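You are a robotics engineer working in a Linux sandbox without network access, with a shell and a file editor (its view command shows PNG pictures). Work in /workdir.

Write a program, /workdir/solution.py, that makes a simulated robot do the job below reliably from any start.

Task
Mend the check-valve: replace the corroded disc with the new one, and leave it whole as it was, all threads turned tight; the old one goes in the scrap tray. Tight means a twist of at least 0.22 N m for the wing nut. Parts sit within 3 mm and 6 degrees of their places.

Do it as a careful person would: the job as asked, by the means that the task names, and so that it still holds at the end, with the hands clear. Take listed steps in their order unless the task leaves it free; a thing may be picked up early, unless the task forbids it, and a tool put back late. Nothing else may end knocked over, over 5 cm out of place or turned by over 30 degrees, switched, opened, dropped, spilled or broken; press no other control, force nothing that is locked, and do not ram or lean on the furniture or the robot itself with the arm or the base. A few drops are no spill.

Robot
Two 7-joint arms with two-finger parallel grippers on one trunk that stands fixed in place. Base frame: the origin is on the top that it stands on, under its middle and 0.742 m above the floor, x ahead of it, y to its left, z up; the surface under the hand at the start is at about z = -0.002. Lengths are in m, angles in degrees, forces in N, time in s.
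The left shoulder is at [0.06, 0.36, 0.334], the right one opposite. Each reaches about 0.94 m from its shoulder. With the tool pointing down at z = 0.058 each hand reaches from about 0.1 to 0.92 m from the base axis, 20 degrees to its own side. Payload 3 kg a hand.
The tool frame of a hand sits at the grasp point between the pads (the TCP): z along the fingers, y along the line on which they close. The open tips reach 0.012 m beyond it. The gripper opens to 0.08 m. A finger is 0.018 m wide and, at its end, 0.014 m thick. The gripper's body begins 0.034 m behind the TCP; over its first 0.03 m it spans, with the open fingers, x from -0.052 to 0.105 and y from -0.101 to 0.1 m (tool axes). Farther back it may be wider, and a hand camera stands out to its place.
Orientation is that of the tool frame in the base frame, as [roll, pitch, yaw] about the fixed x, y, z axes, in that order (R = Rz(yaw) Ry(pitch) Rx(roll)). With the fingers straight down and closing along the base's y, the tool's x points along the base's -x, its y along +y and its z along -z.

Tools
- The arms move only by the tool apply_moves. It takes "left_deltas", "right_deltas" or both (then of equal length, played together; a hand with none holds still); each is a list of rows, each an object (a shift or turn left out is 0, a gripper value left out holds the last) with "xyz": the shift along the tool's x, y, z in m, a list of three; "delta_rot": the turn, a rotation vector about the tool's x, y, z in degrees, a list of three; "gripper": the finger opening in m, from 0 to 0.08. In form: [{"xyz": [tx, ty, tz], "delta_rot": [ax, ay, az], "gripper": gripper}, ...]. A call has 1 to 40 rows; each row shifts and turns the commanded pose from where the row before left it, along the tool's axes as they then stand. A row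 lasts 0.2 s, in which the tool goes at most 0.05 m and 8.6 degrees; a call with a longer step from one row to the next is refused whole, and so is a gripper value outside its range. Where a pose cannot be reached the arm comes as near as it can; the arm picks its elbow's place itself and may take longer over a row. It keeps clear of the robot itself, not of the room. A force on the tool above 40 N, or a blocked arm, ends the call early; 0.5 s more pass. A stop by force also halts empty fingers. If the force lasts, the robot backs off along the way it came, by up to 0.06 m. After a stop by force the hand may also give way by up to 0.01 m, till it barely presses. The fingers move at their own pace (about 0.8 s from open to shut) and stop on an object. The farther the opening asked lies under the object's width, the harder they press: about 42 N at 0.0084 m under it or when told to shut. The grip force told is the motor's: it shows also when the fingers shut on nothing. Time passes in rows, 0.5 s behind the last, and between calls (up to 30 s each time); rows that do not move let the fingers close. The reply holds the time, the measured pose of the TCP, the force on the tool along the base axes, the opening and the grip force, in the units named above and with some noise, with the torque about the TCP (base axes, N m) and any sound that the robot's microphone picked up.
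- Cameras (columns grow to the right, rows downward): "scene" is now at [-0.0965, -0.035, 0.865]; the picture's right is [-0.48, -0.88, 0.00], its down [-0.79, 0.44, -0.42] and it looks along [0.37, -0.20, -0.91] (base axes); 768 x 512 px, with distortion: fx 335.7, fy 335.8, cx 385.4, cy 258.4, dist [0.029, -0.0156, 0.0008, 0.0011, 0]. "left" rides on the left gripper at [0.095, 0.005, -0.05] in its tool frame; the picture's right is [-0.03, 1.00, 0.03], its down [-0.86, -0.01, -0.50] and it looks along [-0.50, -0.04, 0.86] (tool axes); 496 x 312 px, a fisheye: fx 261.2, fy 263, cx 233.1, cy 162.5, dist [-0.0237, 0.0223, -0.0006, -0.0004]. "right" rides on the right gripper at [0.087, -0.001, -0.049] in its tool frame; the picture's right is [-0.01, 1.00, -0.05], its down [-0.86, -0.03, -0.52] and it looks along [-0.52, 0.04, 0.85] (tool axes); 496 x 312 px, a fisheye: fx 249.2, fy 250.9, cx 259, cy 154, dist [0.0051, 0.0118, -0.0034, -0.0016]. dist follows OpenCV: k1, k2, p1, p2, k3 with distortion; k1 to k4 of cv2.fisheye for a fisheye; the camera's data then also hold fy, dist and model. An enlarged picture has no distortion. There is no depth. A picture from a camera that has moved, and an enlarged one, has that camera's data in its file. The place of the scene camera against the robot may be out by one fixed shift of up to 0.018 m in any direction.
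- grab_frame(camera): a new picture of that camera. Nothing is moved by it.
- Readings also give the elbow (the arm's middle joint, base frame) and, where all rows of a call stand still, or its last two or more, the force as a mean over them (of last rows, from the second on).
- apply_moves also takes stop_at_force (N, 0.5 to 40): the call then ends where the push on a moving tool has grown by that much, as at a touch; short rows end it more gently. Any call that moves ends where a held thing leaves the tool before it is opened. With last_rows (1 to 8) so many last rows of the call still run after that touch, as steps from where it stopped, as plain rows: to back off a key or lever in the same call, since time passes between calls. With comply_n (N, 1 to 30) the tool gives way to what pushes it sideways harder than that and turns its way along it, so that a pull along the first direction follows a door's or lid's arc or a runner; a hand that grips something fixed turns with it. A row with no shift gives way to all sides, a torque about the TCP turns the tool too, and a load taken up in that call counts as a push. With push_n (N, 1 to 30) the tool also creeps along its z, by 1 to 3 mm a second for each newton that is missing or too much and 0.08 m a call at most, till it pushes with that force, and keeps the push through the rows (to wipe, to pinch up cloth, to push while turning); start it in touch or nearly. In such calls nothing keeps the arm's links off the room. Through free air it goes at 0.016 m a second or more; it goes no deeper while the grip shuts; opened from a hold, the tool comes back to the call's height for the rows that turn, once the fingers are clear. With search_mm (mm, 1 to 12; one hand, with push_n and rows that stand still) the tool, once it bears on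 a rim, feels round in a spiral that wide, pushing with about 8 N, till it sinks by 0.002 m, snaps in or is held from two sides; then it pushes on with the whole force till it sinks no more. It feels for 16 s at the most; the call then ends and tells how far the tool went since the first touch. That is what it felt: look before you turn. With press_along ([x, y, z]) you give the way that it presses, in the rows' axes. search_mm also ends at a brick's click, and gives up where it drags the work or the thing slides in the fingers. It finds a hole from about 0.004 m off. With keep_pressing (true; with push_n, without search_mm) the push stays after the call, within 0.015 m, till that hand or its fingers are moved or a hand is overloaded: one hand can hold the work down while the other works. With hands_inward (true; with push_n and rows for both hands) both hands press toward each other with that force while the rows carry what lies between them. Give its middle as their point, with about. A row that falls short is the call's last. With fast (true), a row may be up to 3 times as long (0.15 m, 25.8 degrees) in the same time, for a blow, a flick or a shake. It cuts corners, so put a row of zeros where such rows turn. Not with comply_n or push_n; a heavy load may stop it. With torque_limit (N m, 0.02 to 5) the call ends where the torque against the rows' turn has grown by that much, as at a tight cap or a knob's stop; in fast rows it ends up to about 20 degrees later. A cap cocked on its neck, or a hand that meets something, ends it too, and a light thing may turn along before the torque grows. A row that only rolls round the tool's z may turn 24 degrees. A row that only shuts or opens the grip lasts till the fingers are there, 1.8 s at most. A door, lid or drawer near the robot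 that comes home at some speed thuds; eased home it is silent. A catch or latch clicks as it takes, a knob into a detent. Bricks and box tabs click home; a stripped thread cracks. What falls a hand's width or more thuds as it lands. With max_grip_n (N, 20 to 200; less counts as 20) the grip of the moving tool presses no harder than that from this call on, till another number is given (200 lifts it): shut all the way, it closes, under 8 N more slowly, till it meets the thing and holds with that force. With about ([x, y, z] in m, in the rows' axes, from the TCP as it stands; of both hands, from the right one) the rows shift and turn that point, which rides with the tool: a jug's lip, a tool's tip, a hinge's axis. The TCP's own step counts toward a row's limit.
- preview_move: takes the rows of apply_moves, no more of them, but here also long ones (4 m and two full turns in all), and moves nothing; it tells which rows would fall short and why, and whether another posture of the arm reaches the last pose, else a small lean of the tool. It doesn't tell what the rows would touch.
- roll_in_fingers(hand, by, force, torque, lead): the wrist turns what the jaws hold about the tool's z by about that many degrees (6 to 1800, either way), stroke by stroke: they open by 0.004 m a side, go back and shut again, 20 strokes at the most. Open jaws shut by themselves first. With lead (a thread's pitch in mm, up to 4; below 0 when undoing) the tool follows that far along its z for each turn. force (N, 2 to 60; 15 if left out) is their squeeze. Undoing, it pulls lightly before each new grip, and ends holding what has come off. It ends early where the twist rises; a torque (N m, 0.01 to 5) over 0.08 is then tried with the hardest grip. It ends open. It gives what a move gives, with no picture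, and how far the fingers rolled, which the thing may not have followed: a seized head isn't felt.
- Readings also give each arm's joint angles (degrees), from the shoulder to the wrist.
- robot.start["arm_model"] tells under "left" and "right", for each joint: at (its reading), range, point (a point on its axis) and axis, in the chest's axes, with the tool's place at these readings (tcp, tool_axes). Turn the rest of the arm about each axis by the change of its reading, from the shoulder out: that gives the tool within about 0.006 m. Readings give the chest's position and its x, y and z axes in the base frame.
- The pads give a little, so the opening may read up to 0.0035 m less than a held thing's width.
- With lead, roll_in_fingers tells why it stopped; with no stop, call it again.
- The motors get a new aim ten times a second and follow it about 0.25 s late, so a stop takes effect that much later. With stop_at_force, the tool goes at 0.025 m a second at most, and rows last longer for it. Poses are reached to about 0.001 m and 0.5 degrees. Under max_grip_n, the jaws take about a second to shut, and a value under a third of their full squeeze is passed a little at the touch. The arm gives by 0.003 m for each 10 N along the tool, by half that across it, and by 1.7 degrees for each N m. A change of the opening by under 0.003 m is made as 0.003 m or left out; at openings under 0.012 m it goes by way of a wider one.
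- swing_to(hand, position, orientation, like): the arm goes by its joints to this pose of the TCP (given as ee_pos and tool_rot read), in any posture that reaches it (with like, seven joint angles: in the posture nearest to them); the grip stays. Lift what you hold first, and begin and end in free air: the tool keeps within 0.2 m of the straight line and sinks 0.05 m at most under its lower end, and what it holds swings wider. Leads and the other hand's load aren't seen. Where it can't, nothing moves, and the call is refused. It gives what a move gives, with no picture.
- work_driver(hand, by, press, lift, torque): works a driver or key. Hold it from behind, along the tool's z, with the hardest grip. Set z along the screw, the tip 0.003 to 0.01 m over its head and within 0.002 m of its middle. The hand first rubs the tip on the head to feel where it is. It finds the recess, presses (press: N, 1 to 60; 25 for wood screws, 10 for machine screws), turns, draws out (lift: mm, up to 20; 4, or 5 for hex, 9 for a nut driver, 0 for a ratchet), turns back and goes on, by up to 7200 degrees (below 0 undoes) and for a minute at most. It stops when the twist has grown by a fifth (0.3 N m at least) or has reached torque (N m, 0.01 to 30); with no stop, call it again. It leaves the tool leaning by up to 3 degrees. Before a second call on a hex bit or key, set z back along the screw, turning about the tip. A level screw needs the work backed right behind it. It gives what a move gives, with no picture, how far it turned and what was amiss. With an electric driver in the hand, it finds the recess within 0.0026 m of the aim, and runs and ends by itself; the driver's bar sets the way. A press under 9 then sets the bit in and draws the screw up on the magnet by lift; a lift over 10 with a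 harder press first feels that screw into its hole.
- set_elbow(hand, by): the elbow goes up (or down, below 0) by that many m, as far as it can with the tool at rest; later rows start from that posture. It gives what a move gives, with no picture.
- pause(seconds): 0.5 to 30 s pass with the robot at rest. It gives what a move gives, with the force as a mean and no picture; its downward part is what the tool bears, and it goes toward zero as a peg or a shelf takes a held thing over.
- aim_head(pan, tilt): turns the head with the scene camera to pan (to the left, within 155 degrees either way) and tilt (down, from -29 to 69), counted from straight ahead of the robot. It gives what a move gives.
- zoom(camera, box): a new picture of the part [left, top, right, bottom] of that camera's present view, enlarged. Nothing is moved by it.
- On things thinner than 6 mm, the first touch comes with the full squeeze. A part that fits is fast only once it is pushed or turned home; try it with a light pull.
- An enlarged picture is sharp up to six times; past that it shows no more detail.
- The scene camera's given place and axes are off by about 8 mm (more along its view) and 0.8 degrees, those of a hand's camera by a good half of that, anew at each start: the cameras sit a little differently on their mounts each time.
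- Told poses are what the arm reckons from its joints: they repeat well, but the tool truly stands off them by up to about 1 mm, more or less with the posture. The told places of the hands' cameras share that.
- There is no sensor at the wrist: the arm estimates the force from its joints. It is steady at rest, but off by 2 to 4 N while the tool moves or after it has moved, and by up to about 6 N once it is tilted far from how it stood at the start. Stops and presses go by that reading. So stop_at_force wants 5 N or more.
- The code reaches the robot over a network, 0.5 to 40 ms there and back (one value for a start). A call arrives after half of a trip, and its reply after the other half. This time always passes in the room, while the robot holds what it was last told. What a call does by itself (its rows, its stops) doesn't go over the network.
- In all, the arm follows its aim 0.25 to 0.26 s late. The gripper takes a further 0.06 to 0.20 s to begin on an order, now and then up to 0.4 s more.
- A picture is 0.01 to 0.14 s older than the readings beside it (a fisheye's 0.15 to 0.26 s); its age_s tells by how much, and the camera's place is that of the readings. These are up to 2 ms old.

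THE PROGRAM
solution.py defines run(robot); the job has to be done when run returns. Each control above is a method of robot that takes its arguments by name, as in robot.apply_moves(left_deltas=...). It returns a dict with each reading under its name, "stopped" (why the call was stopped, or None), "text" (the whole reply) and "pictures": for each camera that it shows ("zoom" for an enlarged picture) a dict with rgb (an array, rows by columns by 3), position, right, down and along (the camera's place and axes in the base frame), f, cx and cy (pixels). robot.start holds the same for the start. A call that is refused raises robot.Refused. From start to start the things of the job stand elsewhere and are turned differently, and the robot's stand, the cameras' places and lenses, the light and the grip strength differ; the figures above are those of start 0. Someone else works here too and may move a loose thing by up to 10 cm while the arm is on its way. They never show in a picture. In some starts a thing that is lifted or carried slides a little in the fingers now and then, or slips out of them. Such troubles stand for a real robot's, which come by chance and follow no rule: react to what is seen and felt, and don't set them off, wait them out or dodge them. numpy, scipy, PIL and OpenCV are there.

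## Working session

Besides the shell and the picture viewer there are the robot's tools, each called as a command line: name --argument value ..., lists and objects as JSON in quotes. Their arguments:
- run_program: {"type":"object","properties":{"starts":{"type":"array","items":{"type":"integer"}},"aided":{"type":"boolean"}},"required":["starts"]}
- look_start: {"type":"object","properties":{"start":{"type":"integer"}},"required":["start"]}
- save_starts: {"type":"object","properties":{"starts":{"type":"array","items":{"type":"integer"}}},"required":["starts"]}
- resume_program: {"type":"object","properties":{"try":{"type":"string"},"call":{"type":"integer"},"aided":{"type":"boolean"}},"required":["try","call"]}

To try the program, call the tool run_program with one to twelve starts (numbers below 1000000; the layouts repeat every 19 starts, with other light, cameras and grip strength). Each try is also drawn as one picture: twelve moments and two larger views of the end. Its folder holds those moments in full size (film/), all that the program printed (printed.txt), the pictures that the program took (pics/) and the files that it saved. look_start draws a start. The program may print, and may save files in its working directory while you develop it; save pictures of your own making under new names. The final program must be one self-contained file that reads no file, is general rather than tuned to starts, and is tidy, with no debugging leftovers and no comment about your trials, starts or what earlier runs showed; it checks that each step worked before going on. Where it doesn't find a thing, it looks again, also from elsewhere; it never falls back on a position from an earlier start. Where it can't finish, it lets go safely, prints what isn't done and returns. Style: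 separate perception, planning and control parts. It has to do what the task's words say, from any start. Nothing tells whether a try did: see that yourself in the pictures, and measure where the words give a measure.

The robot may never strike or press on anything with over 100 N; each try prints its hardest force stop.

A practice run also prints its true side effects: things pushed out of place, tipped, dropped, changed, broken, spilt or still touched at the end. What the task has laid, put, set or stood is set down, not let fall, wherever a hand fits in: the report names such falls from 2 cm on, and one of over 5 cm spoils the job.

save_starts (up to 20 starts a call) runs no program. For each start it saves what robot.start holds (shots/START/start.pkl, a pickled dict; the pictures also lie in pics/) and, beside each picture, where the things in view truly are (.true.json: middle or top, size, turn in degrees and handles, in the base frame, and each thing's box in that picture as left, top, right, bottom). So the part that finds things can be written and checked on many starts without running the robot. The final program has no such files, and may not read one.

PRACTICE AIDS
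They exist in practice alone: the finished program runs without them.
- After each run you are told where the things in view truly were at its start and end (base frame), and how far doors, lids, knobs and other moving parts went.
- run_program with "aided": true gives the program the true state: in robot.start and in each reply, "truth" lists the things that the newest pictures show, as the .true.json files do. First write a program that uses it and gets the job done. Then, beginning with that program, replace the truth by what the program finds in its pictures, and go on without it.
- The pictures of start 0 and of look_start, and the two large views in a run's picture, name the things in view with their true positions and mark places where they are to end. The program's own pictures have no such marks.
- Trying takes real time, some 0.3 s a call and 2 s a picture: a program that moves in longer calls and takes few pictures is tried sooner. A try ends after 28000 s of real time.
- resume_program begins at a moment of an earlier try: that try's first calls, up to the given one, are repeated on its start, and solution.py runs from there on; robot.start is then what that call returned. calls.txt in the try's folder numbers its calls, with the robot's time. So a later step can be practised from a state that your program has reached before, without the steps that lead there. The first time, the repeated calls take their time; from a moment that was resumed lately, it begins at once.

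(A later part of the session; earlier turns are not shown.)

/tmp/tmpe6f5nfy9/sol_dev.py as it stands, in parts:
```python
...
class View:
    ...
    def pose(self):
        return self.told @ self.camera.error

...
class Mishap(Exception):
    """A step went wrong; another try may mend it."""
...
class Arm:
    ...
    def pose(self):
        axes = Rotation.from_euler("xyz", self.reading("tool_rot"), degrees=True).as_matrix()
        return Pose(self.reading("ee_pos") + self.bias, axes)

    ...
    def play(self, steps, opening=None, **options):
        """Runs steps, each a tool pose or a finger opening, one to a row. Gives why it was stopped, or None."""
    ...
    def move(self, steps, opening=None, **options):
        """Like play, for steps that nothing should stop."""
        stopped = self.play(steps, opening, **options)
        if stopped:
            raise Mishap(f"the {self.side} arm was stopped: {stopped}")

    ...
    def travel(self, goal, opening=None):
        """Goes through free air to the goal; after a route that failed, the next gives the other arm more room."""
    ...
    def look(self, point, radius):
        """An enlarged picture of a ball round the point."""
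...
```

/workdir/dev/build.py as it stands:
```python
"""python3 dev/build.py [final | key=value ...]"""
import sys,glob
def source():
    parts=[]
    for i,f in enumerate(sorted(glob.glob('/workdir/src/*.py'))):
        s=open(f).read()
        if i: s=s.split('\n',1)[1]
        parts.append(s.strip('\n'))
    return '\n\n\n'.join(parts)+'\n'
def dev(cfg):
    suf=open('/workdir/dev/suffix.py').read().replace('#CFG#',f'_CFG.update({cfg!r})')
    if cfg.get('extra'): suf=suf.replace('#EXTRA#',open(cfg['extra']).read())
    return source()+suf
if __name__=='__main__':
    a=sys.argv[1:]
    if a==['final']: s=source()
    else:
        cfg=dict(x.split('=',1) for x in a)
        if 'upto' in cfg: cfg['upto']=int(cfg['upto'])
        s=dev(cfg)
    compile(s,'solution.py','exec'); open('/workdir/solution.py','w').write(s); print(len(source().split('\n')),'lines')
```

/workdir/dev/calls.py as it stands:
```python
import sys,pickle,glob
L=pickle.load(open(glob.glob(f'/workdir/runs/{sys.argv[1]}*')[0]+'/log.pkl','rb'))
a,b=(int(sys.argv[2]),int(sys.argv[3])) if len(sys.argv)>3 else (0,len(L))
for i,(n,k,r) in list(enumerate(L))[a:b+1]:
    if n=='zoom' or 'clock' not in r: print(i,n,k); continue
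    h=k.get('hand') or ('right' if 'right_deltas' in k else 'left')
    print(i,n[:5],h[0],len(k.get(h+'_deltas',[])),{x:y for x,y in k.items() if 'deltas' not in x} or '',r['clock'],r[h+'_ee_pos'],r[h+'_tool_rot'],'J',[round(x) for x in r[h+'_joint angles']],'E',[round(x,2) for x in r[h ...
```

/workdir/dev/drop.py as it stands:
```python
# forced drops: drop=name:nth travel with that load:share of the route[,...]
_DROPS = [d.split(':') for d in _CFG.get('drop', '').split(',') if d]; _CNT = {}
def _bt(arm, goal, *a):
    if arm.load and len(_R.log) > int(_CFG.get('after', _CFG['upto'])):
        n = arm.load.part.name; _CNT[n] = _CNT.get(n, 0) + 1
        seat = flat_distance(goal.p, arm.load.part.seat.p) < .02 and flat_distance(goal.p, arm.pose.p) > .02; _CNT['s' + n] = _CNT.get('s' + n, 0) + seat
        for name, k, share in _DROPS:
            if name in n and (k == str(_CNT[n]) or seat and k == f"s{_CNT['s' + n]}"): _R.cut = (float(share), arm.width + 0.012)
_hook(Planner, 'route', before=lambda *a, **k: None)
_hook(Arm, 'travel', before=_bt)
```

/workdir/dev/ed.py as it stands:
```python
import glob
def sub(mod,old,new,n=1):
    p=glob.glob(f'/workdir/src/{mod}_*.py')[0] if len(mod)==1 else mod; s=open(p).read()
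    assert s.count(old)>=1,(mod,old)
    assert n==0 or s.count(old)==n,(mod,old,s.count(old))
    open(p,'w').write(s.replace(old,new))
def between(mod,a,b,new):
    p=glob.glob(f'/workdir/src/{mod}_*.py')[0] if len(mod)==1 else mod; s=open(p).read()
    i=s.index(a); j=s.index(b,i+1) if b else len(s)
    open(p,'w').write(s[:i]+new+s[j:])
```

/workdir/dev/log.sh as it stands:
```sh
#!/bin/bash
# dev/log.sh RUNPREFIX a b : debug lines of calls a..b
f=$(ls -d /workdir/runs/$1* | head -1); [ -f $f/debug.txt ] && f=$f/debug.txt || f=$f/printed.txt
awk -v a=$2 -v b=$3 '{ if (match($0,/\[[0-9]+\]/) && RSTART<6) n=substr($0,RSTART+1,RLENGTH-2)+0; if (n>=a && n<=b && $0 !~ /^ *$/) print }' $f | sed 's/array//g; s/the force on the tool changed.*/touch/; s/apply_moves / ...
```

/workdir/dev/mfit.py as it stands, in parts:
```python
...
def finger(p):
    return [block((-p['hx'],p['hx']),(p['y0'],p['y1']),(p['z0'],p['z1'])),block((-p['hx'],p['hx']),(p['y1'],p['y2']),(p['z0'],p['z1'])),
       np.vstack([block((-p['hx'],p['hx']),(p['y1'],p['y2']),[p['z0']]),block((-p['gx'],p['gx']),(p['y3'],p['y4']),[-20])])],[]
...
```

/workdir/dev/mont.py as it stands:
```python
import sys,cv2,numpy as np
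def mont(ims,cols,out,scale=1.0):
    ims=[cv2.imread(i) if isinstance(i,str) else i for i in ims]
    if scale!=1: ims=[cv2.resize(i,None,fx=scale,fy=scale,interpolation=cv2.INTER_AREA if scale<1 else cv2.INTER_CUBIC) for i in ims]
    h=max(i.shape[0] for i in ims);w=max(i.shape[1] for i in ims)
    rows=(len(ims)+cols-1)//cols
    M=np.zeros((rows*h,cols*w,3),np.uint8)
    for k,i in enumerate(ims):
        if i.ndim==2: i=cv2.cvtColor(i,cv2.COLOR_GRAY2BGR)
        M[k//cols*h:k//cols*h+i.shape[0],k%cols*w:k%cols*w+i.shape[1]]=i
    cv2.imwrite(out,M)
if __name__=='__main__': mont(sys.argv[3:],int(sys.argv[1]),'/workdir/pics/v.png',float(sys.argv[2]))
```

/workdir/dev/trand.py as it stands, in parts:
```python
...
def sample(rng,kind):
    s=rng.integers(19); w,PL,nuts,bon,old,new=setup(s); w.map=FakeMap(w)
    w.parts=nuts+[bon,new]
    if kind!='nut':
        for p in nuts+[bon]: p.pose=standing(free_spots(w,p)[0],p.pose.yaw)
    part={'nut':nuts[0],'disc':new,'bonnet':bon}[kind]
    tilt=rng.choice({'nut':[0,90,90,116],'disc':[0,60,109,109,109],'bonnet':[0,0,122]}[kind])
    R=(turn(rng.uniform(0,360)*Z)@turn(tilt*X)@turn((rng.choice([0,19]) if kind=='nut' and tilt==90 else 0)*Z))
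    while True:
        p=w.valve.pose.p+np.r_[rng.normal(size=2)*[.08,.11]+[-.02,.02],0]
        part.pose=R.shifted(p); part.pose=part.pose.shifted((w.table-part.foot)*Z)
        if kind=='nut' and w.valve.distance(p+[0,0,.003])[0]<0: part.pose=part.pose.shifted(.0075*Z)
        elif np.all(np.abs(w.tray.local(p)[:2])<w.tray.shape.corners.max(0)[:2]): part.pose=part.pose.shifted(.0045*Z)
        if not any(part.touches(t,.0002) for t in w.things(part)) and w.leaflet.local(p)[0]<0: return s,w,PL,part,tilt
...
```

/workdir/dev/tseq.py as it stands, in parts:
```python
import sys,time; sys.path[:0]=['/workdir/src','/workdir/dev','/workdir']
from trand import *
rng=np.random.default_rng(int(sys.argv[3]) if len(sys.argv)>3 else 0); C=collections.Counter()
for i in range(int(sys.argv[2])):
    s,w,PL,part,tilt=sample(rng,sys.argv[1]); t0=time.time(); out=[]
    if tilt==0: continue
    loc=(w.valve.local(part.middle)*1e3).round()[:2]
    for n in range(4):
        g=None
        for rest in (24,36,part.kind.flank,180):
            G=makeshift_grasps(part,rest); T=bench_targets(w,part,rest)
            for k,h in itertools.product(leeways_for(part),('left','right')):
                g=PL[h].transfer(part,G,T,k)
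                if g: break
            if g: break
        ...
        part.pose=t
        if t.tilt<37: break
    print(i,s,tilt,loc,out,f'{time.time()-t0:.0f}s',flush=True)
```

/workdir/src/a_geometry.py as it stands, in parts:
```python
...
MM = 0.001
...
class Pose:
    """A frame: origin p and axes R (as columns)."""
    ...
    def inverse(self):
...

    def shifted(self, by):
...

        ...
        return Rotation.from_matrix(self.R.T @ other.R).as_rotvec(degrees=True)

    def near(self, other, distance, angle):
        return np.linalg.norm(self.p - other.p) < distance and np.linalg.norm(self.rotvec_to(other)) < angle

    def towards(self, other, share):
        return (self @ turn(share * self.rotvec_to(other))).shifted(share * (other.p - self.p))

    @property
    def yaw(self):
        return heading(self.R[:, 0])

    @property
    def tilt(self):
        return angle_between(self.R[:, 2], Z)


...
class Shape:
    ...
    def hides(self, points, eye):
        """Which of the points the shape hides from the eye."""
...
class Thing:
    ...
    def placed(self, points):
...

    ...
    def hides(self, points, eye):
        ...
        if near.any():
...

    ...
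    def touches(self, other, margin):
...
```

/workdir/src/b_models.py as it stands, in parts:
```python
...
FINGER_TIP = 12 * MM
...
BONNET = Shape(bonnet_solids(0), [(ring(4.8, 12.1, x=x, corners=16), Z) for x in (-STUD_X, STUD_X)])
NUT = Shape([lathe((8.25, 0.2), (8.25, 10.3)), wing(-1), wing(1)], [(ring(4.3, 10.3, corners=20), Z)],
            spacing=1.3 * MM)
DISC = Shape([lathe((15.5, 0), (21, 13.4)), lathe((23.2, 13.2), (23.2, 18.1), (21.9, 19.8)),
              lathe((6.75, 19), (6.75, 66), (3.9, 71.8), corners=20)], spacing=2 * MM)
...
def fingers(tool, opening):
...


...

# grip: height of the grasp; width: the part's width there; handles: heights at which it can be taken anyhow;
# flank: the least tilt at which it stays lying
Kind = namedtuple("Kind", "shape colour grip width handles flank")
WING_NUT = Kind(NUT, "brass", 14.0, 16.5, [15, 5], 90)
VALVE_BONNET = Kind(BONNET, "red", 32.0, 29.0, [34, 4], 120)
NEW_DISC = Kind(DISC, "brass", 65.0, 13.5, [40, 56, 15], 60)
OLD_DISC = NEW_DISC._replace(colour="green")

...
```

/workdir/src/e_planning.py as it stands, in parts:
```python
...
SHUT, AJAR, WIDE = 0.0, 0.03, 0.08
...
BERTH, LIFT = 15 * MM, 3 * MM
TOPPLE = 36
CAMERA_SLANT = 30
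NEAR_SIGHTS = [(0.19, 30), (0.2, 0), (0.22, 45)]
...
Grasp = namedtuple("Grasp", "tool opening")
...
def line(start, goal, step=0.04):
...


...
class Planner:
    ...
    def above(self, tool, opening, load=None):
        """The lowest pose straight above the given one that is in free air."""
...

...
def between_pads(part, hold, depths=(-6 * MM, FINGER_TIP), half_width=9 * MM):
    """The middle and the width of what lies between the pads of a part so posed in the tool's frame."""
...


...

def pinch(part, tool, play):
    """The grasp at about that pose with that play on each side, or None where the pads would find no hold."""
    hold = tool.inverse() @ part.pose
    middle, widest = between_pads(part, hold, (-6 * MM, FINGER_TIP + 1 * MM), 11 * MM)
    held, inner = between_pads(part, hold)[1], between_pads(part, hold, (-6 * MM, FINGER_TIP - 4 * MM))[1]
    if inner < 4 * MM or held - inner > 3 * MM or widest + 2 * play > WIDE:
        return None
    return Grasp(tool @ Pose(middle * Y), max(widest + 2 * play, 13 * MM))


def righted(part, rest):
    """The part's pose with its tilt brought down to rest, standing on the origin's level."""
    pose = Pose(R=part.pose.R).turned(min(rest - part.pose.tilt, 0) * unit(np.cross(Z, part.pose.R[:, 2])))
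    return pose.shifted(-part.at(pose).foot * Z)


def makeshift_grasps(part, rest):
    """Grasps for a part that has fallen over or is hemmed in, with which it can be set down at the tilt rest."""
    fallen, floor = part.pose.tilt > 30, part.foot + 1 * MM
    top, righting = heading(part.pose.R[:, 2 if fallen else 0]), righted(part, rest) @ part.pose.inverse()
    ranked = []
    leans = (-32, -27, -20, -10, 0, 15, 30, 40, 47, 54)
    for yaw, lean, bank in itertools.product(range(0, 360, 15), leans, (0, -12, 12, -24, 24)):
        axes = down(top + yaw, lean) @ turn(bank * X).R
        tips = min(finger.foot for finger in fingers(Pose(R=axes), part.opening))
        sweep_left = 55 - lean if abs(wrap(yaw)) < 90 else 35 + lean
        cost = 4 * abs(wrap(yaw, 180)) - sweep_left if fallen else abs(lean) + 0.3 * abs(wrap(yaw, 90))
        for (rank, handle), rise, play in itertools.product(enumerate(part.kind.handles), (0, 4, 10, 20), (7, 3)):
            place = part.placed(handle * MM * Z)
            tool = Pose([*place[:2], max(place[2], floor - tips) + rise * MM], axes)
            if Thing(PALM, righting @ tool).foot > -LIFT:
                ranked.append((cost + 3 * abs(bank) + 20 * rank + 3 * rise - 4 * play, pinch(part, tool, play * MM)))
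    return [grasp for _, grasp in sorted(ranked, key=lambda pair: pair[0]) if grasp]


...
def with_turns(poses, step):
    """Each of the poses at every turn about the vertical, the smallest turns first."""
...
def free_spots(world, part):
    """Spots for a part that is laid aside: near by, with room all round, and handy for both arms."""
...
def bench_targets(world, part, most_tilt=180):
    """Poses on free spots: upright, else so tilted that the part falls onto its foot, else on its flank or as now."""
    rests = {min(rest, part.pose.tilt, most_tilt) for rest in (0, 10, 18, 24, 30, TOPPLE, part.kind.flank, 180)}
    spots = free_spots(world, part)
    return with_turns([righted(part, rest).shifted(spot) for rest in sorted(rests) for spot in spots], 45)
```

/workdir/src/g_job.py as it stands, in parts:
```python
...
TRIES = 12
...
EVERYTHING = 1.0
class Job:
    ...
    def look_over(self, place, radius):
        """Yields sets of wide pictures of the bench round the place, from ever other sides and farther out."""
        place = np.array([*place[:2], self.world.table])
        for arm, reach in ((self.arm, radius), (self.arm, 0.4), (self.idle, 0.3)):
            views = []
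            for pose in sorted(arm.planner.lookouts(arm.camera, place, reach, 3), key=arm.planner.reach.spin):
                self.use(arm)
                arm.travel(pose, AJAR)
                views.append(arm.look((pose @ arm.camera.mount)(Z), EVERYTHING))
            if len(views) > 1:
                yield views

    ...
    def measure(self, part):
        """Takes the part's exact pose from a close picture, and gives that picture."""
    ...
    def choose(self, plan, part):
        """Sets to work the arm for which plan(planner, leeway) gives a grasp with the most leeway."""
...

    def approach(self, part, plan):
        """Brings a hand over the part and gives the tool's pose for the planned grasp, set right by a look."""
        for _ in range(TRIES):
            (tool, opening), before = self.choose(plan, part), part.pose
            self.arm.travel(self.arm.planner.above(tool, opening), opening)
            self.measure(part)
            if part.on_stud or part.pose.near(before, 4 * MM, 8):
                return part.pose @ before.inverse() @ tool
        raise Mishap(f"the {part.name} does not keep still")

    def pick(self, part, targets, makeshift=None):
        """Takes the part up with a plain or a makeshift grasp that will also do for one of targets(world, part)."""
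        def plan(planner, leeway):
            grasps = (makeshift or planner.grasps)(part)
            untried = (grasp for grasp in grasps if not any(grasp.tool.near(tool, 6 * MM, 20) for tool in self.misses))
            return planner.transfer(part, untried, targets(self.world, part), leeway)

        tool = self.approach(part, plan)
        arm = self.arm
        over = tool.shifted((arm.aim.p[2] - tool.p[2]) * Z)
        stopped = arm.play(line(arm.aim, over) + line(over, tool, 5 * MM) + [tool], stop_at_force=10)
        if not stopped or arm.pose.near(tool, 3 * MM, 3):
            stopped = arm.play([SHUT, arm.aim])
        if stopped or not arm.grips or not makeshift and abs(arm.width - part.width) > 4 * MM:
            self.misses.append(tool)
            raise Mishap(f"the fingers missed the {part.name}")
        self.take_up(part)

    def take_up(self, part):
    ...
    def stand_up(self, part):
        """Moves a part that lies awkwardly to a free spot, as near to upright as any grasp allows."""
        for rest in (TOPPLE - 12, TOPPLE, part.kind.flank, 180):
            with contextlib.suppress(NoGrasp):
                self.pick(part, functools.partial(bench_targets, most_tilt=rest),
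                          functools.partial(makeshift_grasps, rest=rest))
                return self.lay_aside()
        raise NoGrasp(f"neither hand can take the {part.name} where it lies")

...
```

View /workdir/runs/029_start9/film.png

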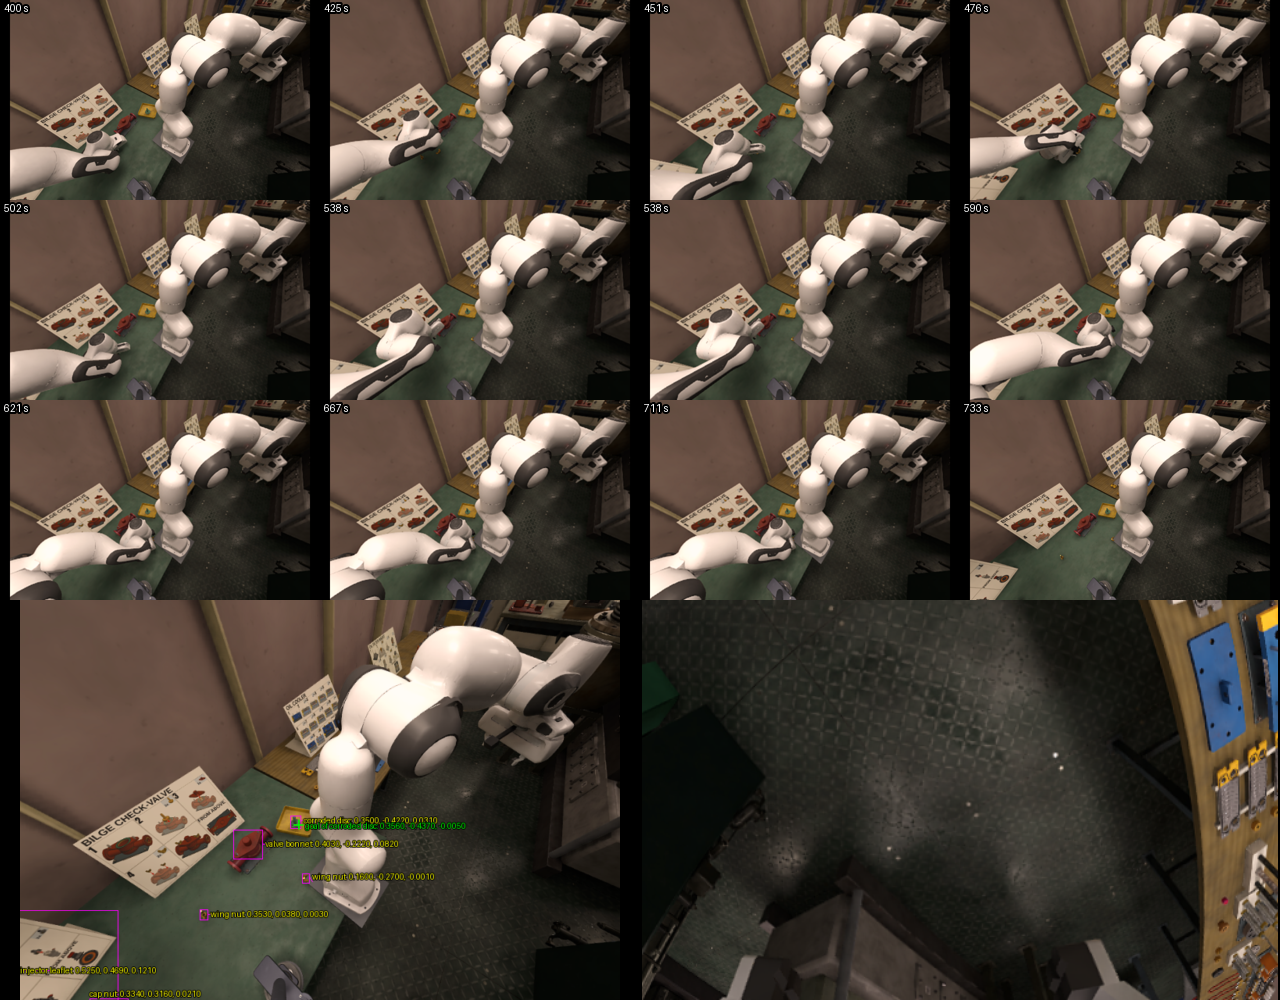

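```bash
cd /workdir/dev; python3 - <<'E'
from ed import *
sub('g','''            self.arm.travel(self.arm.planner.above(tool, opening), opening)
            self.measure(part)
''','''            with self.trying(tool):
                self.arm.travel(self.arm.planner.above(tool, opening), opening)
            self.measure(part)
''')
sub('g','''    def approach(self, part, plan):''','''    @contextlib.contextmanager
    def trying(self, tool):
        """Notes the grasp as a miss, not to be chosen again, unless what is done within goes well."""
        self.misses.append(tool)
        yield
        self.misses.pop()

    def approach(self, part, plan):''')
between('g','''        stopped = arm.play(line(arm.aim, over) + line(over, tool, 5 * MM)''','''        self.take_up(part)''','''        with self.trying(tool):
            stopped = arm.play(line(arm.aim, over) + line(over, tool, 5 * MM) + [tool], stop_at_force=10)
            if not stopped or arm.pose.near(tool, 3 * MM, 3):
                arm.move([SHUT, arm.aim])
            if not arm.grips or not makeshift and abs(arm.width - part.width) > 4 * MM:
                raise Mishap(f"the fingers missed the {part.name}")
''')
E
cd ..; python3 dev/build.py extra=dev/drop.py replay=/workdir/runs/023_start9/log.pkl upto=164 drop=nut:s1:0.6,nut:s2:0.85,nut:s3:0.99 stop=start_thread
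```

```text
1736 lines
```

resume_program --try "runs/023_start9" --call 164 --aided true

```text
start 9: the program ran to its end; ended at 887 s after 176 calls; force stops 0; side effects: none; picture: runs/030_start9/film.png
truly, at the start (base frame, m): new disc middle [0.405, -0.091, 0.027], turned -158.0 degrees; valve bonnet middle [0.404, -0.222, 0.083], turned -85.0 degrees; wing nut middle [0.399, -0.166, 0.083], turned -85.0 degrees; wing nut middle [0.409, -0.278, 0.085], turned -178.0 degrees; scrap tray top [0.356, -0.437, -0.005], turned -64.0 degrees; valve leaflet middle [0.638, -0.092, 0.121], turned -89.0 degrees; scrap tray middle [0.356, -0.437, 0.006], turned -64.0 degrees; clamping nut middle [0.417, -0.645, 0.0], turned -92.0 degrees; clamping nut middle [0.349, -0.646, 0.0], turned -76.0 degrees; channel plate middle [0.411, -0.78, 0.008], turned -93.0 degrees; channel plate middle [0.335, -0.788, 0.008], turned -85.0 degrees; channel plate middle [0.531, -0.775, 0.008], turned -85.0 degrees; plate rest middle [0.386, -0.803, -0.001], turned -88.0 degrees; channel plate middle [0.275, -0.805, 0.008], turned -85.0 degrees
truly, at the end (base frame, m): valve bonnet middle [0.403, -0.222, 0.082], turned -84.0 degrees; wing nut middle [0.399, -0.166, 0.089], turned -13.0 degrees; wing nut middle [0.353, 0.038, 0.003], turned 166.0 degrees; corroded disc middle [0.35, -0.422, 0.031], turned 65.0 degrees; scrap tray top [0.356, -0.437, -0.005], turned -64.0 degrees; valve leaflet middle [0.638, -0.092, 0.121], turned -89.0 degrees; scrap tray middle [0.356, -0.437, 0.006], turned -64.0 degrees
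[165] the wing nut left the fingers
[188] the wing nut left the fingers
[211] neither hand has room or reach for the wing nut
[232] the wing nut left the fingers
[257] neither hand has room or reach for the wing nut
[257] neither hand has room or reach for the wing nut
[257] neither hand has room or reach for the wing nut
[259] the wing nut is not where it was
[274] neither hand has room or reach for the wing nut
[274] neither hand has room or reach for the wing nut
stop: asked
calls 338 clock 887 real 451 cpu 136
```

```bash
cd /workdir; dev/log.sh 030 224 400 170 | grep -v "neither hand has" | cut -c1-170 | head -70
```

```text
[225] 583s match wing nut [263.6 -64.9 -8.7] yaw 130.0 sup 0.89 err [ 0.6 0.1 -0.4] yaw -0.0 tilt 0.0/0 #69
[227] 587s match wing nut [263.4 -65. -8.7] yaw 129.9 sup 0.84 err [ 0.4 -0. -0.4] yaw -0.1 tilt 0.0/0 #70
[231] 592s held wing nut shift [-1.2 0. 1. ] turn [ 0. -0.1 -0.2] sup 0.87 err [ 0.8 -0.4 -1.2] yaw 0.1 tilt 0.1/0 #71
 [232] 
[232] 598s MISHAP the wing nut left the fingers
[232] 598s == free_hand left
[234] 601s == screw_on wing nut left
[242] 616s anyhow wing nut [ 410.6 -164.4 79.3] yaw -62.4 sup 0.27 err [ 70.5 -40.3 82.6] yaw -0.4 tilt 78.4/90 ['#72', '#73', '#74']
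[249] 642s sightings wing nut [([ 345.1, -136.9, 3.4])] ['#75', '#76', '#77']
[257] 660s anyhow wing nut [ 334.8 -139.1 -1. ] yaw 117.7 sup 0.83 err [-0.2 0.1 0. ] yaw -0.3 tilt 90.0/90 ['#78', '#79', '#80']
[259] 687s match wing nut [ 334.5 -139.1 -1. ] yaw -63.4 sup 0.19 err [-0.4 -0.1 0. ] yaw -1.4 tilt 90.0/90 #81
[259] 687s MISHAP the wing nut is not where it was
[259] 687s == free_hand left
[260] 688s == screw_on wing nut left
[266] 700s sightings wing nut [([ 344.3, -134.5, 4.5])] ['#82', '#83', '#84']
[274] 719s anyhow wing nut [ 334.6 -139.4 0.8] yaw 117.8 sup 0.85 err [-0.4 -0.2 1.7] yaw -0.2 tilt 90.7/90 ['#85', '#86', '#87']
[276] 743s match wing nut [ 334.6 -139.4 0.8] yaw -62.2 sup 0.00 err [-0.4 -0.2 1.7] yaw -0.2 tilt 90.7/90 #88
[276] 743s MISHAP the wing nut is not where it was
[276] 743s == free_hand left
[277] 744s == screw_on wing nut left
[283] 756s sightings wing nut [([ 344.5, -134.4, 4.4])] ['#89', '#90', '#91']
[291] 775s anyhow wing nut [ 334.5 -139.2 -2.2] yaw 117.8 sup 0.82 err [-0.5 0. -1.3] yaw -0.2 tilt 90.6/90 ['#92', '#93', '#94']
[293] 803s match wing nut [ 336.1 -139.7 -2.2] yaw -62.2 sup 0.81 err [ 1.1 -0.5 -1.3] yaw -0.2 tilt 90.6/90 #95
[297] 811s held wing nut shift [-0.9 1.3 -1.4] turn [-2.8 2.9 1.9] sup 0.74 err [ 0.7 0.4 -0.4] yaw 4.7 tilt 89.0/88 #96
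[299] 814s bare True [323.8 -52.5 -8.7] #97
[301] 817s held wing nut shift [-0.4 -0.2 -0.1] turn [ 2.8 -2.9 4. ] sup 0.82 err [ 1.6 -0. -0.3] yaw -0.2 tilt 88.5/88 #98
[303] 821s held wing nut shift [-0.4 -0.1 -0. ] turn [ 0. -0.4 0.2] sup 0.83 err [ 0.9 -1. -0.2] yaw -0.1 tilt 88.5/89 #99
 [304] stopped in row 16 (left hand): touch
[304] 825s lowered, left -0.6 F [-0.9 -1.4 0.2]
[307] 828s match wing nut [323.6 -50.1 -1.1] yaw -105.0 sup 0.61 err [0.5 0.1 0.1] yaw 2.0 tilt 88.9/90 #100
[307] 828s == free_hand left
[308] 829s == screw_on wing nut left
[310] 835s match wing nut [323.8 -49.6 -1.1] yaw -113.5 sup 0.60 err [ 0.1 -1.1 0.1] yaw -6.5 tilt 88.9/90 #101
[313] 840s match wing nut [323.4 -49.3 -1.1] yaw -113.5 sup 0.61 err [-0.3 -0.8 0.1] yaw -6.5 tilt 88.9/90 #102
[317] 846s held wing nut shift [-1.1 0.2 1.6] turn [-5.3 -0.1 0.8] sup 0.90 err [-1.5 0.1 -0.7] yaw -1.7 tilt 89.1/90 #103
[319] 851s bare True [293.8 -42.5 -8.7] #104
[321] 854s held wing nut shift [ 0.2 -0. -0.6] turn [-0. 0.1 0. ] sup 0.90 err [ 0.5 -0.2 -1.5] yaw 0.0 tilt 10.1/11 #105
 [322] stopped in row 17 (left hand): touch
[322] 858s lowered, left -0.5 F [0.6 0.5 0.4]
[325] 861s match wing nut [292.1 -44. -8.7] yaw -84.7 sup 0.87 err [ 0.1 -0. -0.4] yaw 0.3 tilt 0.0/0 #106
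[327] 865s match wing nut [292.1 -43.9 -8.7] yaw -84.5 sup 0.86 err [ 0.1 0.1 -0.4] yaw 0.5 tilt 0.0/0 #107
[331] 870s held wing nut shift [-1.2 0.1 0.9] turn [-0. -0.2 0.1] sup 0.88 err [ 0.2 -1.2 -0.7] yaw 0.4 tilt 0.2/0 #108
[333] 875s held wing nut shift [0.4 0.3 0.2] turn [0. 0.2 0. ] sup 0.88 err [ 0.7 1.4 -0.8] yaw 0.1 tilt 0.6/1 #109
 [334] stopped in row 16 (left hand): touch
[334] 880s lowered, left -2.1 F [-1.5 -0.7 0.3]
[335] 884s twist 229 229 dz 0.7 h 5.3 w 15.4 F [-0.2 -2.5 0. ] T 0.17 err [-0.2 -0.5 -0.5] yaw -0.5 tilt 0.0/0
stop: asked
```

```bash
cd /workdir/dev; python3 - <<'E'
from ed import *
between('g','''    def approach(self, part, plan):''','''            if part.on_stud or part.pose.near''','''    def approach(self, part, plan):
        """Brings a hand over the part and gives the tool's pose for the planned grasp, set right by a look."""
        for _ in range(TRIES):
            (tool, opening), before = self.choose(plan, part), part.pose
            with self.trying(tool):
                self.arm.travel(self.arm.planner.above(tool, opening), opening)
                hidden = self.world.valve.hides(part.placed(part.shape.points), self.arm.eye.p)
                if part.foot > self.world.table + 15 * MM or hidden.mean() < 0.6:
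                    self.measure(part)
''')
sub('f','''    @property
    def width(self):''','''    @property
    def eye(self):
        return self.pose @ self.camera.mount

    @property
    def width(self):''')
sub('g','arm.look((pose @ arm.camera.mount)(Z), EVERYTHING)','arm.look(arm.eye(Z), EVERYTHING)')
E
cd ..; python3 dev/build.py extra=dev/drop.py replay=/workdir/runs/023_start9/log.pkl upto=112 drop=bonnet:1:0.15,bonnet:2:0.3,bonnet:3:0.6 stop=scrap
```

```text
1742 lines
```

resume_program --try "runs/023_start9" --call 112 --aided true

```text
start 9: the program ran to its end; ended at 646 s after 110 calls; force stops 1, the hardest at 40 N; side effects: none; picture: runs/031_start9/film.png
truly, at the start (base frame, m): new disc middle [0.405, -0.091, 0.027], turned -158.0 degrees; valve bonnet middle [0.404, -0.222, 0.083], turned -85.0 degrees; wing nut middle [0.399, -0.166, 0.083], turned -85.0 degrees; wing nut middle [0.409, -0.278, 0.085], turned -178.0 degrees; scrap tray top [0.356, -0.437, -0.005], turned -64.0 degrees; valve leaflet middle [0.638, -0.092, 0.121], turned -89.0 degrees; scrap tray middle [0.356, -0.437, 0.006], turned -64.0 degrees; clamping nut middle [0.417, -0.645, 0.0], turned -92.0 degrees; clamping nut middle [0.349, -0.646, 0.0], turned -76.0 degrees; channel plate middle [0.411, -0.78, 0.008], turned -93.0 degrees; channel plate middle [0.335, -0.788, 0.008], turned -85.0 degrees; channel plate middle [0.531, -0.775, 0.008], turned -85.0 degrees; plate rest middle [0.386, -0.803, -0.001], turned -88.0 degrees; channel plate middle [0.275, -0.805, 0.008], turned -85.0 degrees
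truly, at the end (base frame, m): new disc middle [0.405, -0.091, 0.027], turned -158.0 degrees; valve bonnet middle [0.273, -0.231, 0.013], turned -100.0 degrees; wing nut middle [0.303, -0.043, 0.003], turned -11.0 degrees; wing nut middle [0.353, 0.038, 0.003], turned 166.0 degrees; corroded disc middle [0.351, -0.422, 0.031], turned 125.0 degrees; scrap tray top [0.356, -0.437, -0.005], turned -64.0 degrees; scrap tray middle [0.356, -0.437, 0.006], turned -64.0 degrees; clamping nut middle [0.349, -0.646, 0.0], turned -76.0 degrees; clamping nut middle [0.417, -0.645, 0.0], turned -92.0 degrees; channel plate middle [0.411, -0.78, 0.008], turned -93.0 degrees; channel plate middle [0.335, -0.788, 0.008], turned -85.0 degrees; plate rest middle [0.386, -0.803, -0.001], turned -88.0 degrees; channel plate middle [0.275, -0.805, 0.008], turned -85.0 degrees; channel plate middle [0.531, -0.775, 0.008], turned -85.0 degrees; valve leaflet middle [0.638, -0.092, 0.121], turned -89.0 degrees
[113] the bonnet left the fingers
[128] neither hand has room or reach for the bonnet
[128] neither hand has room or reach for the bonnet
[132] the fingers missed the bonnet
[134] neither hand has room or reach for the bonnet
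[134] neither hand has room or reach for the bonnet
[140] the left arm was stopped: stopped in row 2 (left hand): the force on the tool passed its limit at 40 N (
[142] neither hand has room or reach for the bonnet
[142] neither hand has room or reach for the bonnet
[144] the bonnet is not where it was
stop: asked
calls 220 clock 646 real 315 cpu 109
```

```bash
cd /workdir; dev/log.sh 031 112 400 170 | grep -v "neither hand has" | cut -c1-170 | head -60
```

```text
[112] 305s held bonnet shift [0.1 0.3 0. ] turn [0. 0.1 0.2] sup 0.73 err [ 0.3 -0.7 -0.6] yaw -0.4 tilt 0.1/0 #29
 [113] 
[113] 325s MISHAP the bonnet left the fingers
[113] 325s == free_hand left
[115] 328s == put_aside bonnet left
[121] 342s sightings bonnet [([ 228.3, -191.3, 3.7])] ['#30', '#31', '#32']
[128] 359s anyhow bonnet [ 212.4 -215.8 26.6] yaw 93.8 sup 0.79 err [ 0.2 -0.1 0.1] yaw -0.2 tilt 124.5/125 ['#33', '#34', '#35']
[130] 382s match bonnet [ 212. -215.8 26.6] yaw -86.1 sup 0.77 err [-0.3 -0. 0.1] yaw -0.1 tilt 124.5/125 #36
[132] 386s MISHAP the fingers missed the bonnet
[132] 386s == free_hand left
[134] 390s == put_aside bonnet left
[136] 402s match bonnet [ 218.1 -219.7 26.6] yaw -81.2 sup 0.71 err [-0.9 0.5 0.1] yaw -0.2 tilt 124.5/125 #37
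[138] 409s match bonnet [ 218.2 -219.8 26.6] yaw -81.2 sup 0.75 err [-0.8 0.5 0.1] yaw -0.2 tilt 124.5/125 #38
 [140] stops so far: 1, the hardest at 40 N stopped in row 2 (left hand): the force on the tool passed its limit at 40 N (the readings are from after the stop); is now th
[140] 414s MISHAP the left arm was stopped: stopped in row 2 (left hand): the force on the tool passed its limit at 40 N (the readings are from after the stop); the comma
[140] 414s == free_hand left
[142] 417s == put_aside bonnet left
[144] 443s match bonnet [ 211.9 -227. 26.6] yaw -89.8 sup 0.18 err [3.4 7.6 0.1] yaw 39.2 tilt 124.5/124 #39
[144] 443s MISHAP the bonnet is not where it was
[144] 443s == free_hand left
[145] 444s == put_aside bonnet left
[151] 460s sightings bonnet [([ 222.3, -233.6, 28.3])] ['#40', '#41', '#42']
[158] 478s anyhow bonnet [ 210.4 -229.2 26.3] yaw 50.6 sup 0.71 err [-0.4 -0.2 0.1] yaw -0.4 tilt 124.0/124 ['#43', '#44', '#45']
[161] 500s match bonnet [ 209.9 -228.7 26.3] yaw -129.3 sup 0.81 err [-0.9 0.4 0.1] yaw -0.3 tilt 124.0/124 #46
[165] 507s held bonnet shift [2.3 0.5 0.7] turn [ 4.3 -3.7 -3. ] sup 0.64 err [-1.2 0.8 -1. ] yaw -0.6 tilt 123.6/125 #47
 [166] stops so far: 1, the hardest at 40 N
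[166] 511s MISHAP the bonnet left the fingers
[166] 511s == free_hand left
[168] 514s == put_aside bonnet left
[174] 528s sightings bonnet [([ 331.9, -292.8, 26.3])] ['#48', '#49', '#50']
[181] 547s anyhow bonnet [ 334.5 -305.4 -8. ] yaw -111.1 sup 0.84 err [-0.3 -0.4 -0. ] yaw -0.1 tilt 2.2/2 ['#51', '#52', '#53']
[183] 566s match bonnet [ 334. -305. -8.] yaw -111.8 sup 0.66 err [-0. 0. -0.] yaw -0.8 tilt 0.0/2 #54
[187] 573s held bonnet shift [0.1 0.1 1. ] turn [ 0. -2. -0.7] sup 0.81 err [ 0.2 0.5 -1.3] yaw -0.2 tilt 2.0/2 #55
 [188] stops so far: 1, the hardest at 40 N
[188] 577s MISHAP the bonnet left the fingers
[188] 577s == free_hand left
[190] 580s == put_aside bonnet left
[196] 594s sightings bonnet [([ 273.9, -232.8, 15.7])] ['#56', '#57', '#58']
[205] 613s anyhow bonnet [ 272.4 -231.9 -9. ] yaw -100.6 sup 0.84 err [-0.6 -0.8 -0.1] yaw -0.6 tilt 0.2/0 ['#59', '#60', '#61']
[205] 613s == scrap corroded disc left
[207] 625s match corroded disc [ 403.3 -221.7 18.8] yaw -85.8 sup 0.43 err [ 0.3 0.3 -0.3] yaw -0.8 tilt 0.0/0 #62
[211] 631s held corroded disc shift [0.1 0.4 0.3] turn [ 0. -0.6 0.4] sup 0.64 err [0.1 0.3 0.1] yaw -1.2 tilt 0.6/0 #63
[213] 637s tray seen 0.73 err [1.2 1.9 0.3] yaw -89.9 tilt 0.0/0 #64
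[215] 640s held corroded disc shift [-0. -0.1 0.1] turn [-0. -0. -0.3] sup 0.70 err [0. 0.1 0.1] yaw -0.9 tilt 0.1/1 #65
 [216] stops so far: 1, the hardest at 40 N stopped in row 16 (left hand): touch
[216] 644s lowered, left 0.2 F [-0.8 -0.4 -1.1]
[219] 646s match corroded disc [ 351. -422.3 -4.7] yaw 124.0 sup 0.69 err [ 0. -0.3 0.1] yaw -1.0 tilt 0.0/0 #66
stop: asked
```

```bash
cd /workdir; python3 dev/calls.py 031 129 141 | cut -c1-200;python3 dev/calls.py 031 160 165 | cut -c1-200; python3 dev/mont.py 3 0.6 runs/031_start9/ov0{33,36,38,39,46,47}.jpg
```

```text
129 apply l 34  382.4 [0.2208, -0.2009, 0.0669] [-167.9, -54.0, 154.2] J [60, 50, 1, 88, 38, 85, 23] E [0.2, 0.1, 0.47] F [-0.9, 0.3, -0.8] T 0.06 w 0.0794 
130 zoom {'camera': 'left', 'box': [84, 158, 371, 312]}
131 apply l 8 {'stop_at_force': 10} 384.7 [0.2198, -0.2011, 0.0418] [-167.9, -54.0, 154.2] J [60, 53, 2, 87, 38, 84, 22] E [0.21, 0.1, 0.46] F [-2.7, 0.2, 1.7] T 0.07 w 0.0794 
132 apply l 2  386.4 [0.2199, -0.2016, 0.0439] [-167.6, -53.7, 153.8] J [60, 52, 2, 87, 38, 84, 22] E [0.21, 0.1, 0.46] F [-4.5, -0.9, 5.9] T -0.02 w 0.0 
133 apply l 2  388.6 [0.2196, -0.2016, 0.044] [-167.6, -53.7, 153.7] J [60, 52, 2, 87, 38, 84, 22] E [0.21, 0.1, 0.46] F [-2.8, -0.5, 0.8] T 0.03 w 0.0301 
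134 apply l 5  390.1 [0.2203, -0.2009, 0.0665] [-168.0, -54.1, 154.0] J [60, 50, 2, 88, 38, 85, 24] E [0.21, 0.1, 0.47] F [-2.4, -0.2, 0.7] T -0.04 w 0.0301 
135 apply l 12  402.2 [0.2374, -0.2113, 0.0847] [155.9, -39.9, -145.6] J [66, 42, -5, 96, 44, 74, 62] E [0.18, 0.11, 0.51] F [-2.1, 0.5, 1.3] T 0.09 w 0.078 
136 zoom {'camera': 'left', 'box': [56, 96, 332, 312]}
137 apply l 8  409.4 [0.2434, -0.2162, 0.0855] [156.0, -30.1, -140.6] J [71, 40, -8, 98, 41, 69, 72] E [0.16, 0.11, 0.52] F [-1.6, 0.2, 0.0] T 0.01 w 0.0752 
138 zoom {'camera': 'left', 'box': [53, 75, 334, 312]}
139 apply l 13 {'stop_at_force': 10} 412.7 [0.2439, -0.2161, 0.03] [156.0, -30.1, -140.6] J [70, 47, -7, 96, 42, 66, 70] E [0.17, 0.09, 0.49] F [-1.1, 0.5, 1.9] T 0.13 w 0.0752 
140 apply l 2  414.1 [0.2455, -0.2164, 0.0341] [156.1, -30.2, -140.6] J [69, 47, -7, 95, 42, 66, 70] E [0.17, 0.1, 0.49] F [0.3, -2.0, 0.6] T -0.01 w 0.0115 stopped in row 2 (left hand): the force on 
141 apply l 2  415.3 [0.2453, -0.2164, 0.0338] [156.1, -30.2, -140.6] J [70, 47, -7, 96, 42, 66, 70] E [0.17, 0.1, 0.49] F [-0.9, -1.2, 0.3] T 0.02 w 0.0294 
160 apply l 13  500.5 [0.2244, -0.2503, 0.0865] [156.2, 31.6, -78.0] J [50, 58, 28, 71, -3, 88, -177] E [0.23, 0.1, 0.44] F [-0.6, 1.6, 0.5] T 0.24 w 0.0724 
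161 zoom {'camera': 'left', 'box': [0, 0, 342, 295]}
162 apply l 15 {'stop_at_force': 10} 504.1 [0.224, -0.249, 0.0265] [156.2, 31.6, -78.0] J [51, 65, 27, 69, -4, 84, -178] E [0.23, 0.09, 0.4] F [-0.8, -0.1, 0.6] T 0.18 w 0.0724 
163 apply l 2  505.5 [0.2245, -0.2487, 0.0261] [156.3, 31.6, -77.9] J [51, 65, 27, 69, -4, 84, -178] E [0.23, 0.09, 0.4] F [-0.8, 0.6, 1.3] T 0.19 w 0.0549 
164 apply l 5  507.0 [0.2238, -0.2489, 0.0515] [156.2, 31.9, -78.0] J [50, 62, 28, 70, -4, 86, -177] E [0.23, 0.09, 0.42] F [-0.5, 1.2, -4.9] T 0.07 w 0.0549 
165 zoom {'camera': 'left', 'box': [47, 78, 420, 312]}
```

View /workdir/pics/v.png

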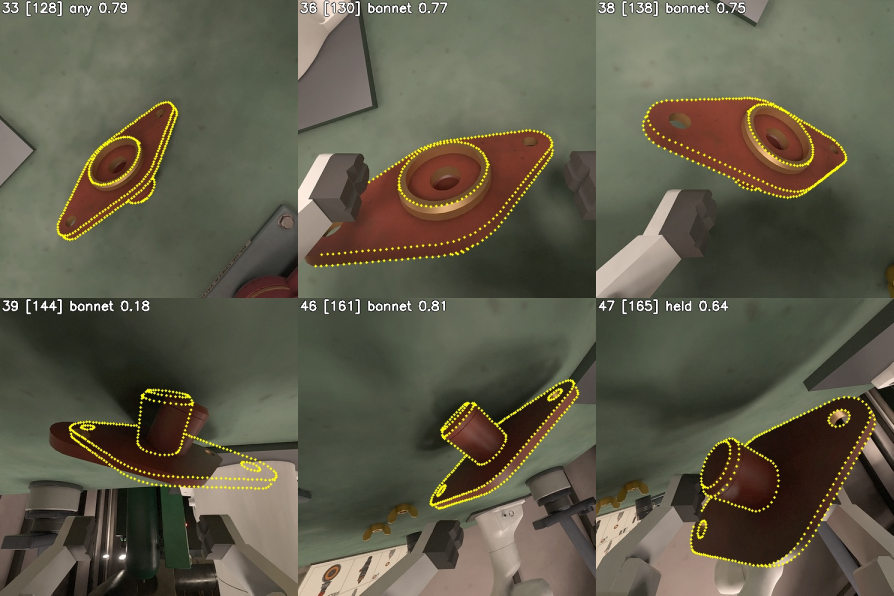

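```bash
cd /workdir/dev; python3 - <<'E'
from ed import *
between('b','# grip: height of the grasp','OLD_DISC =','''# grip: height of the grasp; width: the part's width there; handles: heights at which it can be taken anyhow;
# topple: the most tilt from which it falls back onto its foot; flank: the least tilt at which it stays lying
Kind = namedtuple("Kind", "shape colour grip width handles topple flank")
WING_NUT = Kind(NUT, "brass", 14.0, 16.5, [15, 5], 36, 90)
VALVE_BONNET = Kind(BONNET, "red", 32.0, 29.0, [34, 4], 66, 125)
NEW_DISC = Kind(DISC, "brass", 65.0, 13.5, [40, 56, 15], 36, 60)
''')
between('e','def pinch(part, tool, play):','def righted','''def pinch(part, tool, play):
    """The grasp at about that pose with that play on each side, or None where the pads would find no hold."""
    hold = tool.inverse() @ part.pose
    middle, widest = between_pads(part, hold, (-6 * MM, FINGER_TIP + 1 * MM), 11 * MM)
    inner = between_pads(part, hold, (-6 * MM, FINGER_TIP - 4 * MM), 8 * MM)[1]
    tool = tool @ Pose(middle * Y)
    if inner < 4 * MM or widest - inner > 5 * MM or widest + 2 * play > WIDE:
        return None
    if any(finger.touches(part, 0) for finger in fingers(tool, widest + 1 * MM)):
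        return None
    return Grasp(tool, max(widest + 2 * play, 13 * MM))


''')
sub('e','''                ranked.append((cost + 3 * abs(bank) + 20 * rank + 3 * rise - 4 * play, pinch(part, tool, play * MM)))
    return [grasp for _, grasp in sorted(ranked, key=lambda pair: pair[0]) if grasp]''','''                ranked.append((cost + 3 * abs(bank) + 20 * rank + 3 * rise - 4 * play, tool, play * MM))
    return filter(None, (pinch(part, tool, play) for _, tool, play in sorted(ranked, key=lambda entry: entry[0])))''')
sub('e','TOPPLE = 36\n','')
sub('e','''    rests = {min(rest, part.pose.tilt, most_tilt) for rest in (0, 10, 18, 24, 30, TOPPLE, part.kind.flank, 180)}
    spots = free_spots(world, part)
    return with_turns([righted(part, rest).shifted(spot) for rest in sorted(rests) for spot in spots], 45)''','''    rests = [*np.linspace(0, part.kind.topple, 7), part.kind.flank, 180]
    rests, spots = np.unique(np.minimum(rests, min(part.pose.tilt, most_tilt))), free_spots(world, part)
    return with_turns([righted(part, rest).shifted(spot) for rest in rests for spot in spots], 45)''')
sub('g','(TOPPLE - 12, TOPPLE, part.kind.flank, 180)','(part.kind.topple * 2 / 3, part.kind.topple, part.kind.flank, 180)')
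sub('/workdir/dev/tseq.py','(24,36,part.kind.flank,180)','(part.kind.topple*2/3,part.kind.topple,part.kind.flank,180)')
sub('/workdir/dev/tseq.py','G=makeshift_grasps(part,rest)','G=list(makeshift_grasps(part,rest))')
sub('/workdir/dev/tseq.py','t.tilt<37','t.tilt<part.kind.topple+1')
sub('/workdir/dev/trand.py','[0,0,122]','[124.5]')
E
cd ..; (timeout 500 python3 dev/tseq.py bonnet 10 2 > /tmp/a.txt &) ; timeout 500 python3 dev/tseq.py nut 30 7; cat /tmp/a.txt
```

```text
0 17 90 [ 49. -99.] ['l1 tier90 lean0 skew30 o46 ->90', 'l1 tier24.0 lean48 skew9 o30 ->18'] 10s
1 14 90 [48. 90.] ['NONE'] 16s
2 2 90 [  21. -122.] ['l3 tier90 lean10 skew30 o47 ->90', 'l1 tier24.0 lean47 skew0 o48 ->12'] 8s
3 5 90 [   5. -171.] ['l1 tier90 lean27 skew0 o47 ->90', 'l3 tier24.0 lean10 skew0 o48 ->30'] 7s
4 16 90 [259. -49.] ['r1 tier90 lean27 skew30 o41 ->90', 'r1 tier24.0 lean27 skew0 o50 ->12'] 11s
5 0 116 [ 82. -64.] ['NONE'] 9s
6 17 116 [ -7. -80.] ['l1 tier180 lean20 skew15 o48 ->116', 'l1 tier90 lean30 skew0 o47 ->90', 'l3 tier24.0 lean30 skew0 o47 ->30'] 13s
7 13 90 [-163.   -5.] ['l1 tier36 lean12 skew0 o38 ->36'] 2s
10 10 90 [ 13. -56.] ['NONE'] 17s
11 8 116 [  70. -137.] ['l1 tier90 lean23 skew71 o29 ->90', 'l1 tier24.0 lean20 skew15 o49 ->24'] 34s
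13 5 90 [-203.  -31.] ['r1 tier24.0 lean48 skew6 o32 ->12'] 1s
14 14 116 [ 97. -42.] ['NONE'] 9s
15 1 90 [-37.  65.] ['NONE'] 19s
17 0 90 [-52. -72.] ['l3 tier90 lean12 skew45 o33 ->90', 'r1 tier24.0 lean27 skew0 o49 ->12'] 12s
18 16 90 [ -29. -100.] ['l1 tier90 lean0 skew60 o45 ->90', 'r1 tier24.0 lean48 skew9 o32 ->12'] 11s
19 14 90 [212. -45.] ['l1 tier90 lean32 skew81 o25 ->90', 'r1 tier24.0 lean48 skew9 o30 ->12'] 9s
21 7 90 [-159. -129.] ['l1 tier24.0 lean47 skew15 o49 ->24'] 3s
23 18 116 [ 47. -92.] ['l1 tier90 lean0 skew15 o51 ->90', 'l3 tier24.0 lean10 skew0 o50 ->30'] 14s
25 1 90 [ 52. -50.] ['NONE'] 19s
26 2 90 [144. -55.] ['r3 tier36 lean47 skew30 o39 ->36'] 4s
28 0 90 [129.  88.] ['l1 tier90 lean10 skew60 o45 ->90', 'r1 tier24.0 lean47 skew0 o49 ->12'] 9s
29 8 90 [-18.  52.] ['l3 tier36 lean30 skew0 o46 ->30'] 3s
0 15 124.5 [-120.  -72.] ['r1 tier44.0 lean34 skew6 o61 ->44'] 1s
1 4 124.5 [ 168. -137.] ['r1 tier66 lean28 skew52 o69 ->66'] 3s
2 9 124.5 [115.  57.] ['r1 tier44.0 lean27 skew0 o61 ->44'] 1s
3 1 124.5 [-232.  -22.] ['l1 tier44.0 lean39 skew13 o62 ->44'] 1s
4 1 124.5 [-135.  -81.] ['r1 tier44.0 lean34 skew6 o62 ->44'] 2s
5 15 124.5 [-144.   84.] ['r1 tier44.0 lean34 skew6 o61 ->44'] 2s
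6 11 124.5 [-264.   20.] ['l1 tier44.0 lean39 skew47 o71 ->44'] 3s
7 8 124.5 [ 244. -182.] ['r1 tier125 lean54 skew0 o59 ->124', 'r1 tier44.0 lean51 skew42 o68 ->44'] 7s
8 11 124.5 [-48. -96.] ['r1 tier44.0 lean39 skew47 o71 ->44'] 2s
9 11 124.5 [-145. -103.] ['l1 tier44.0 lean34 skew6 o63 ->44'] 2s
```

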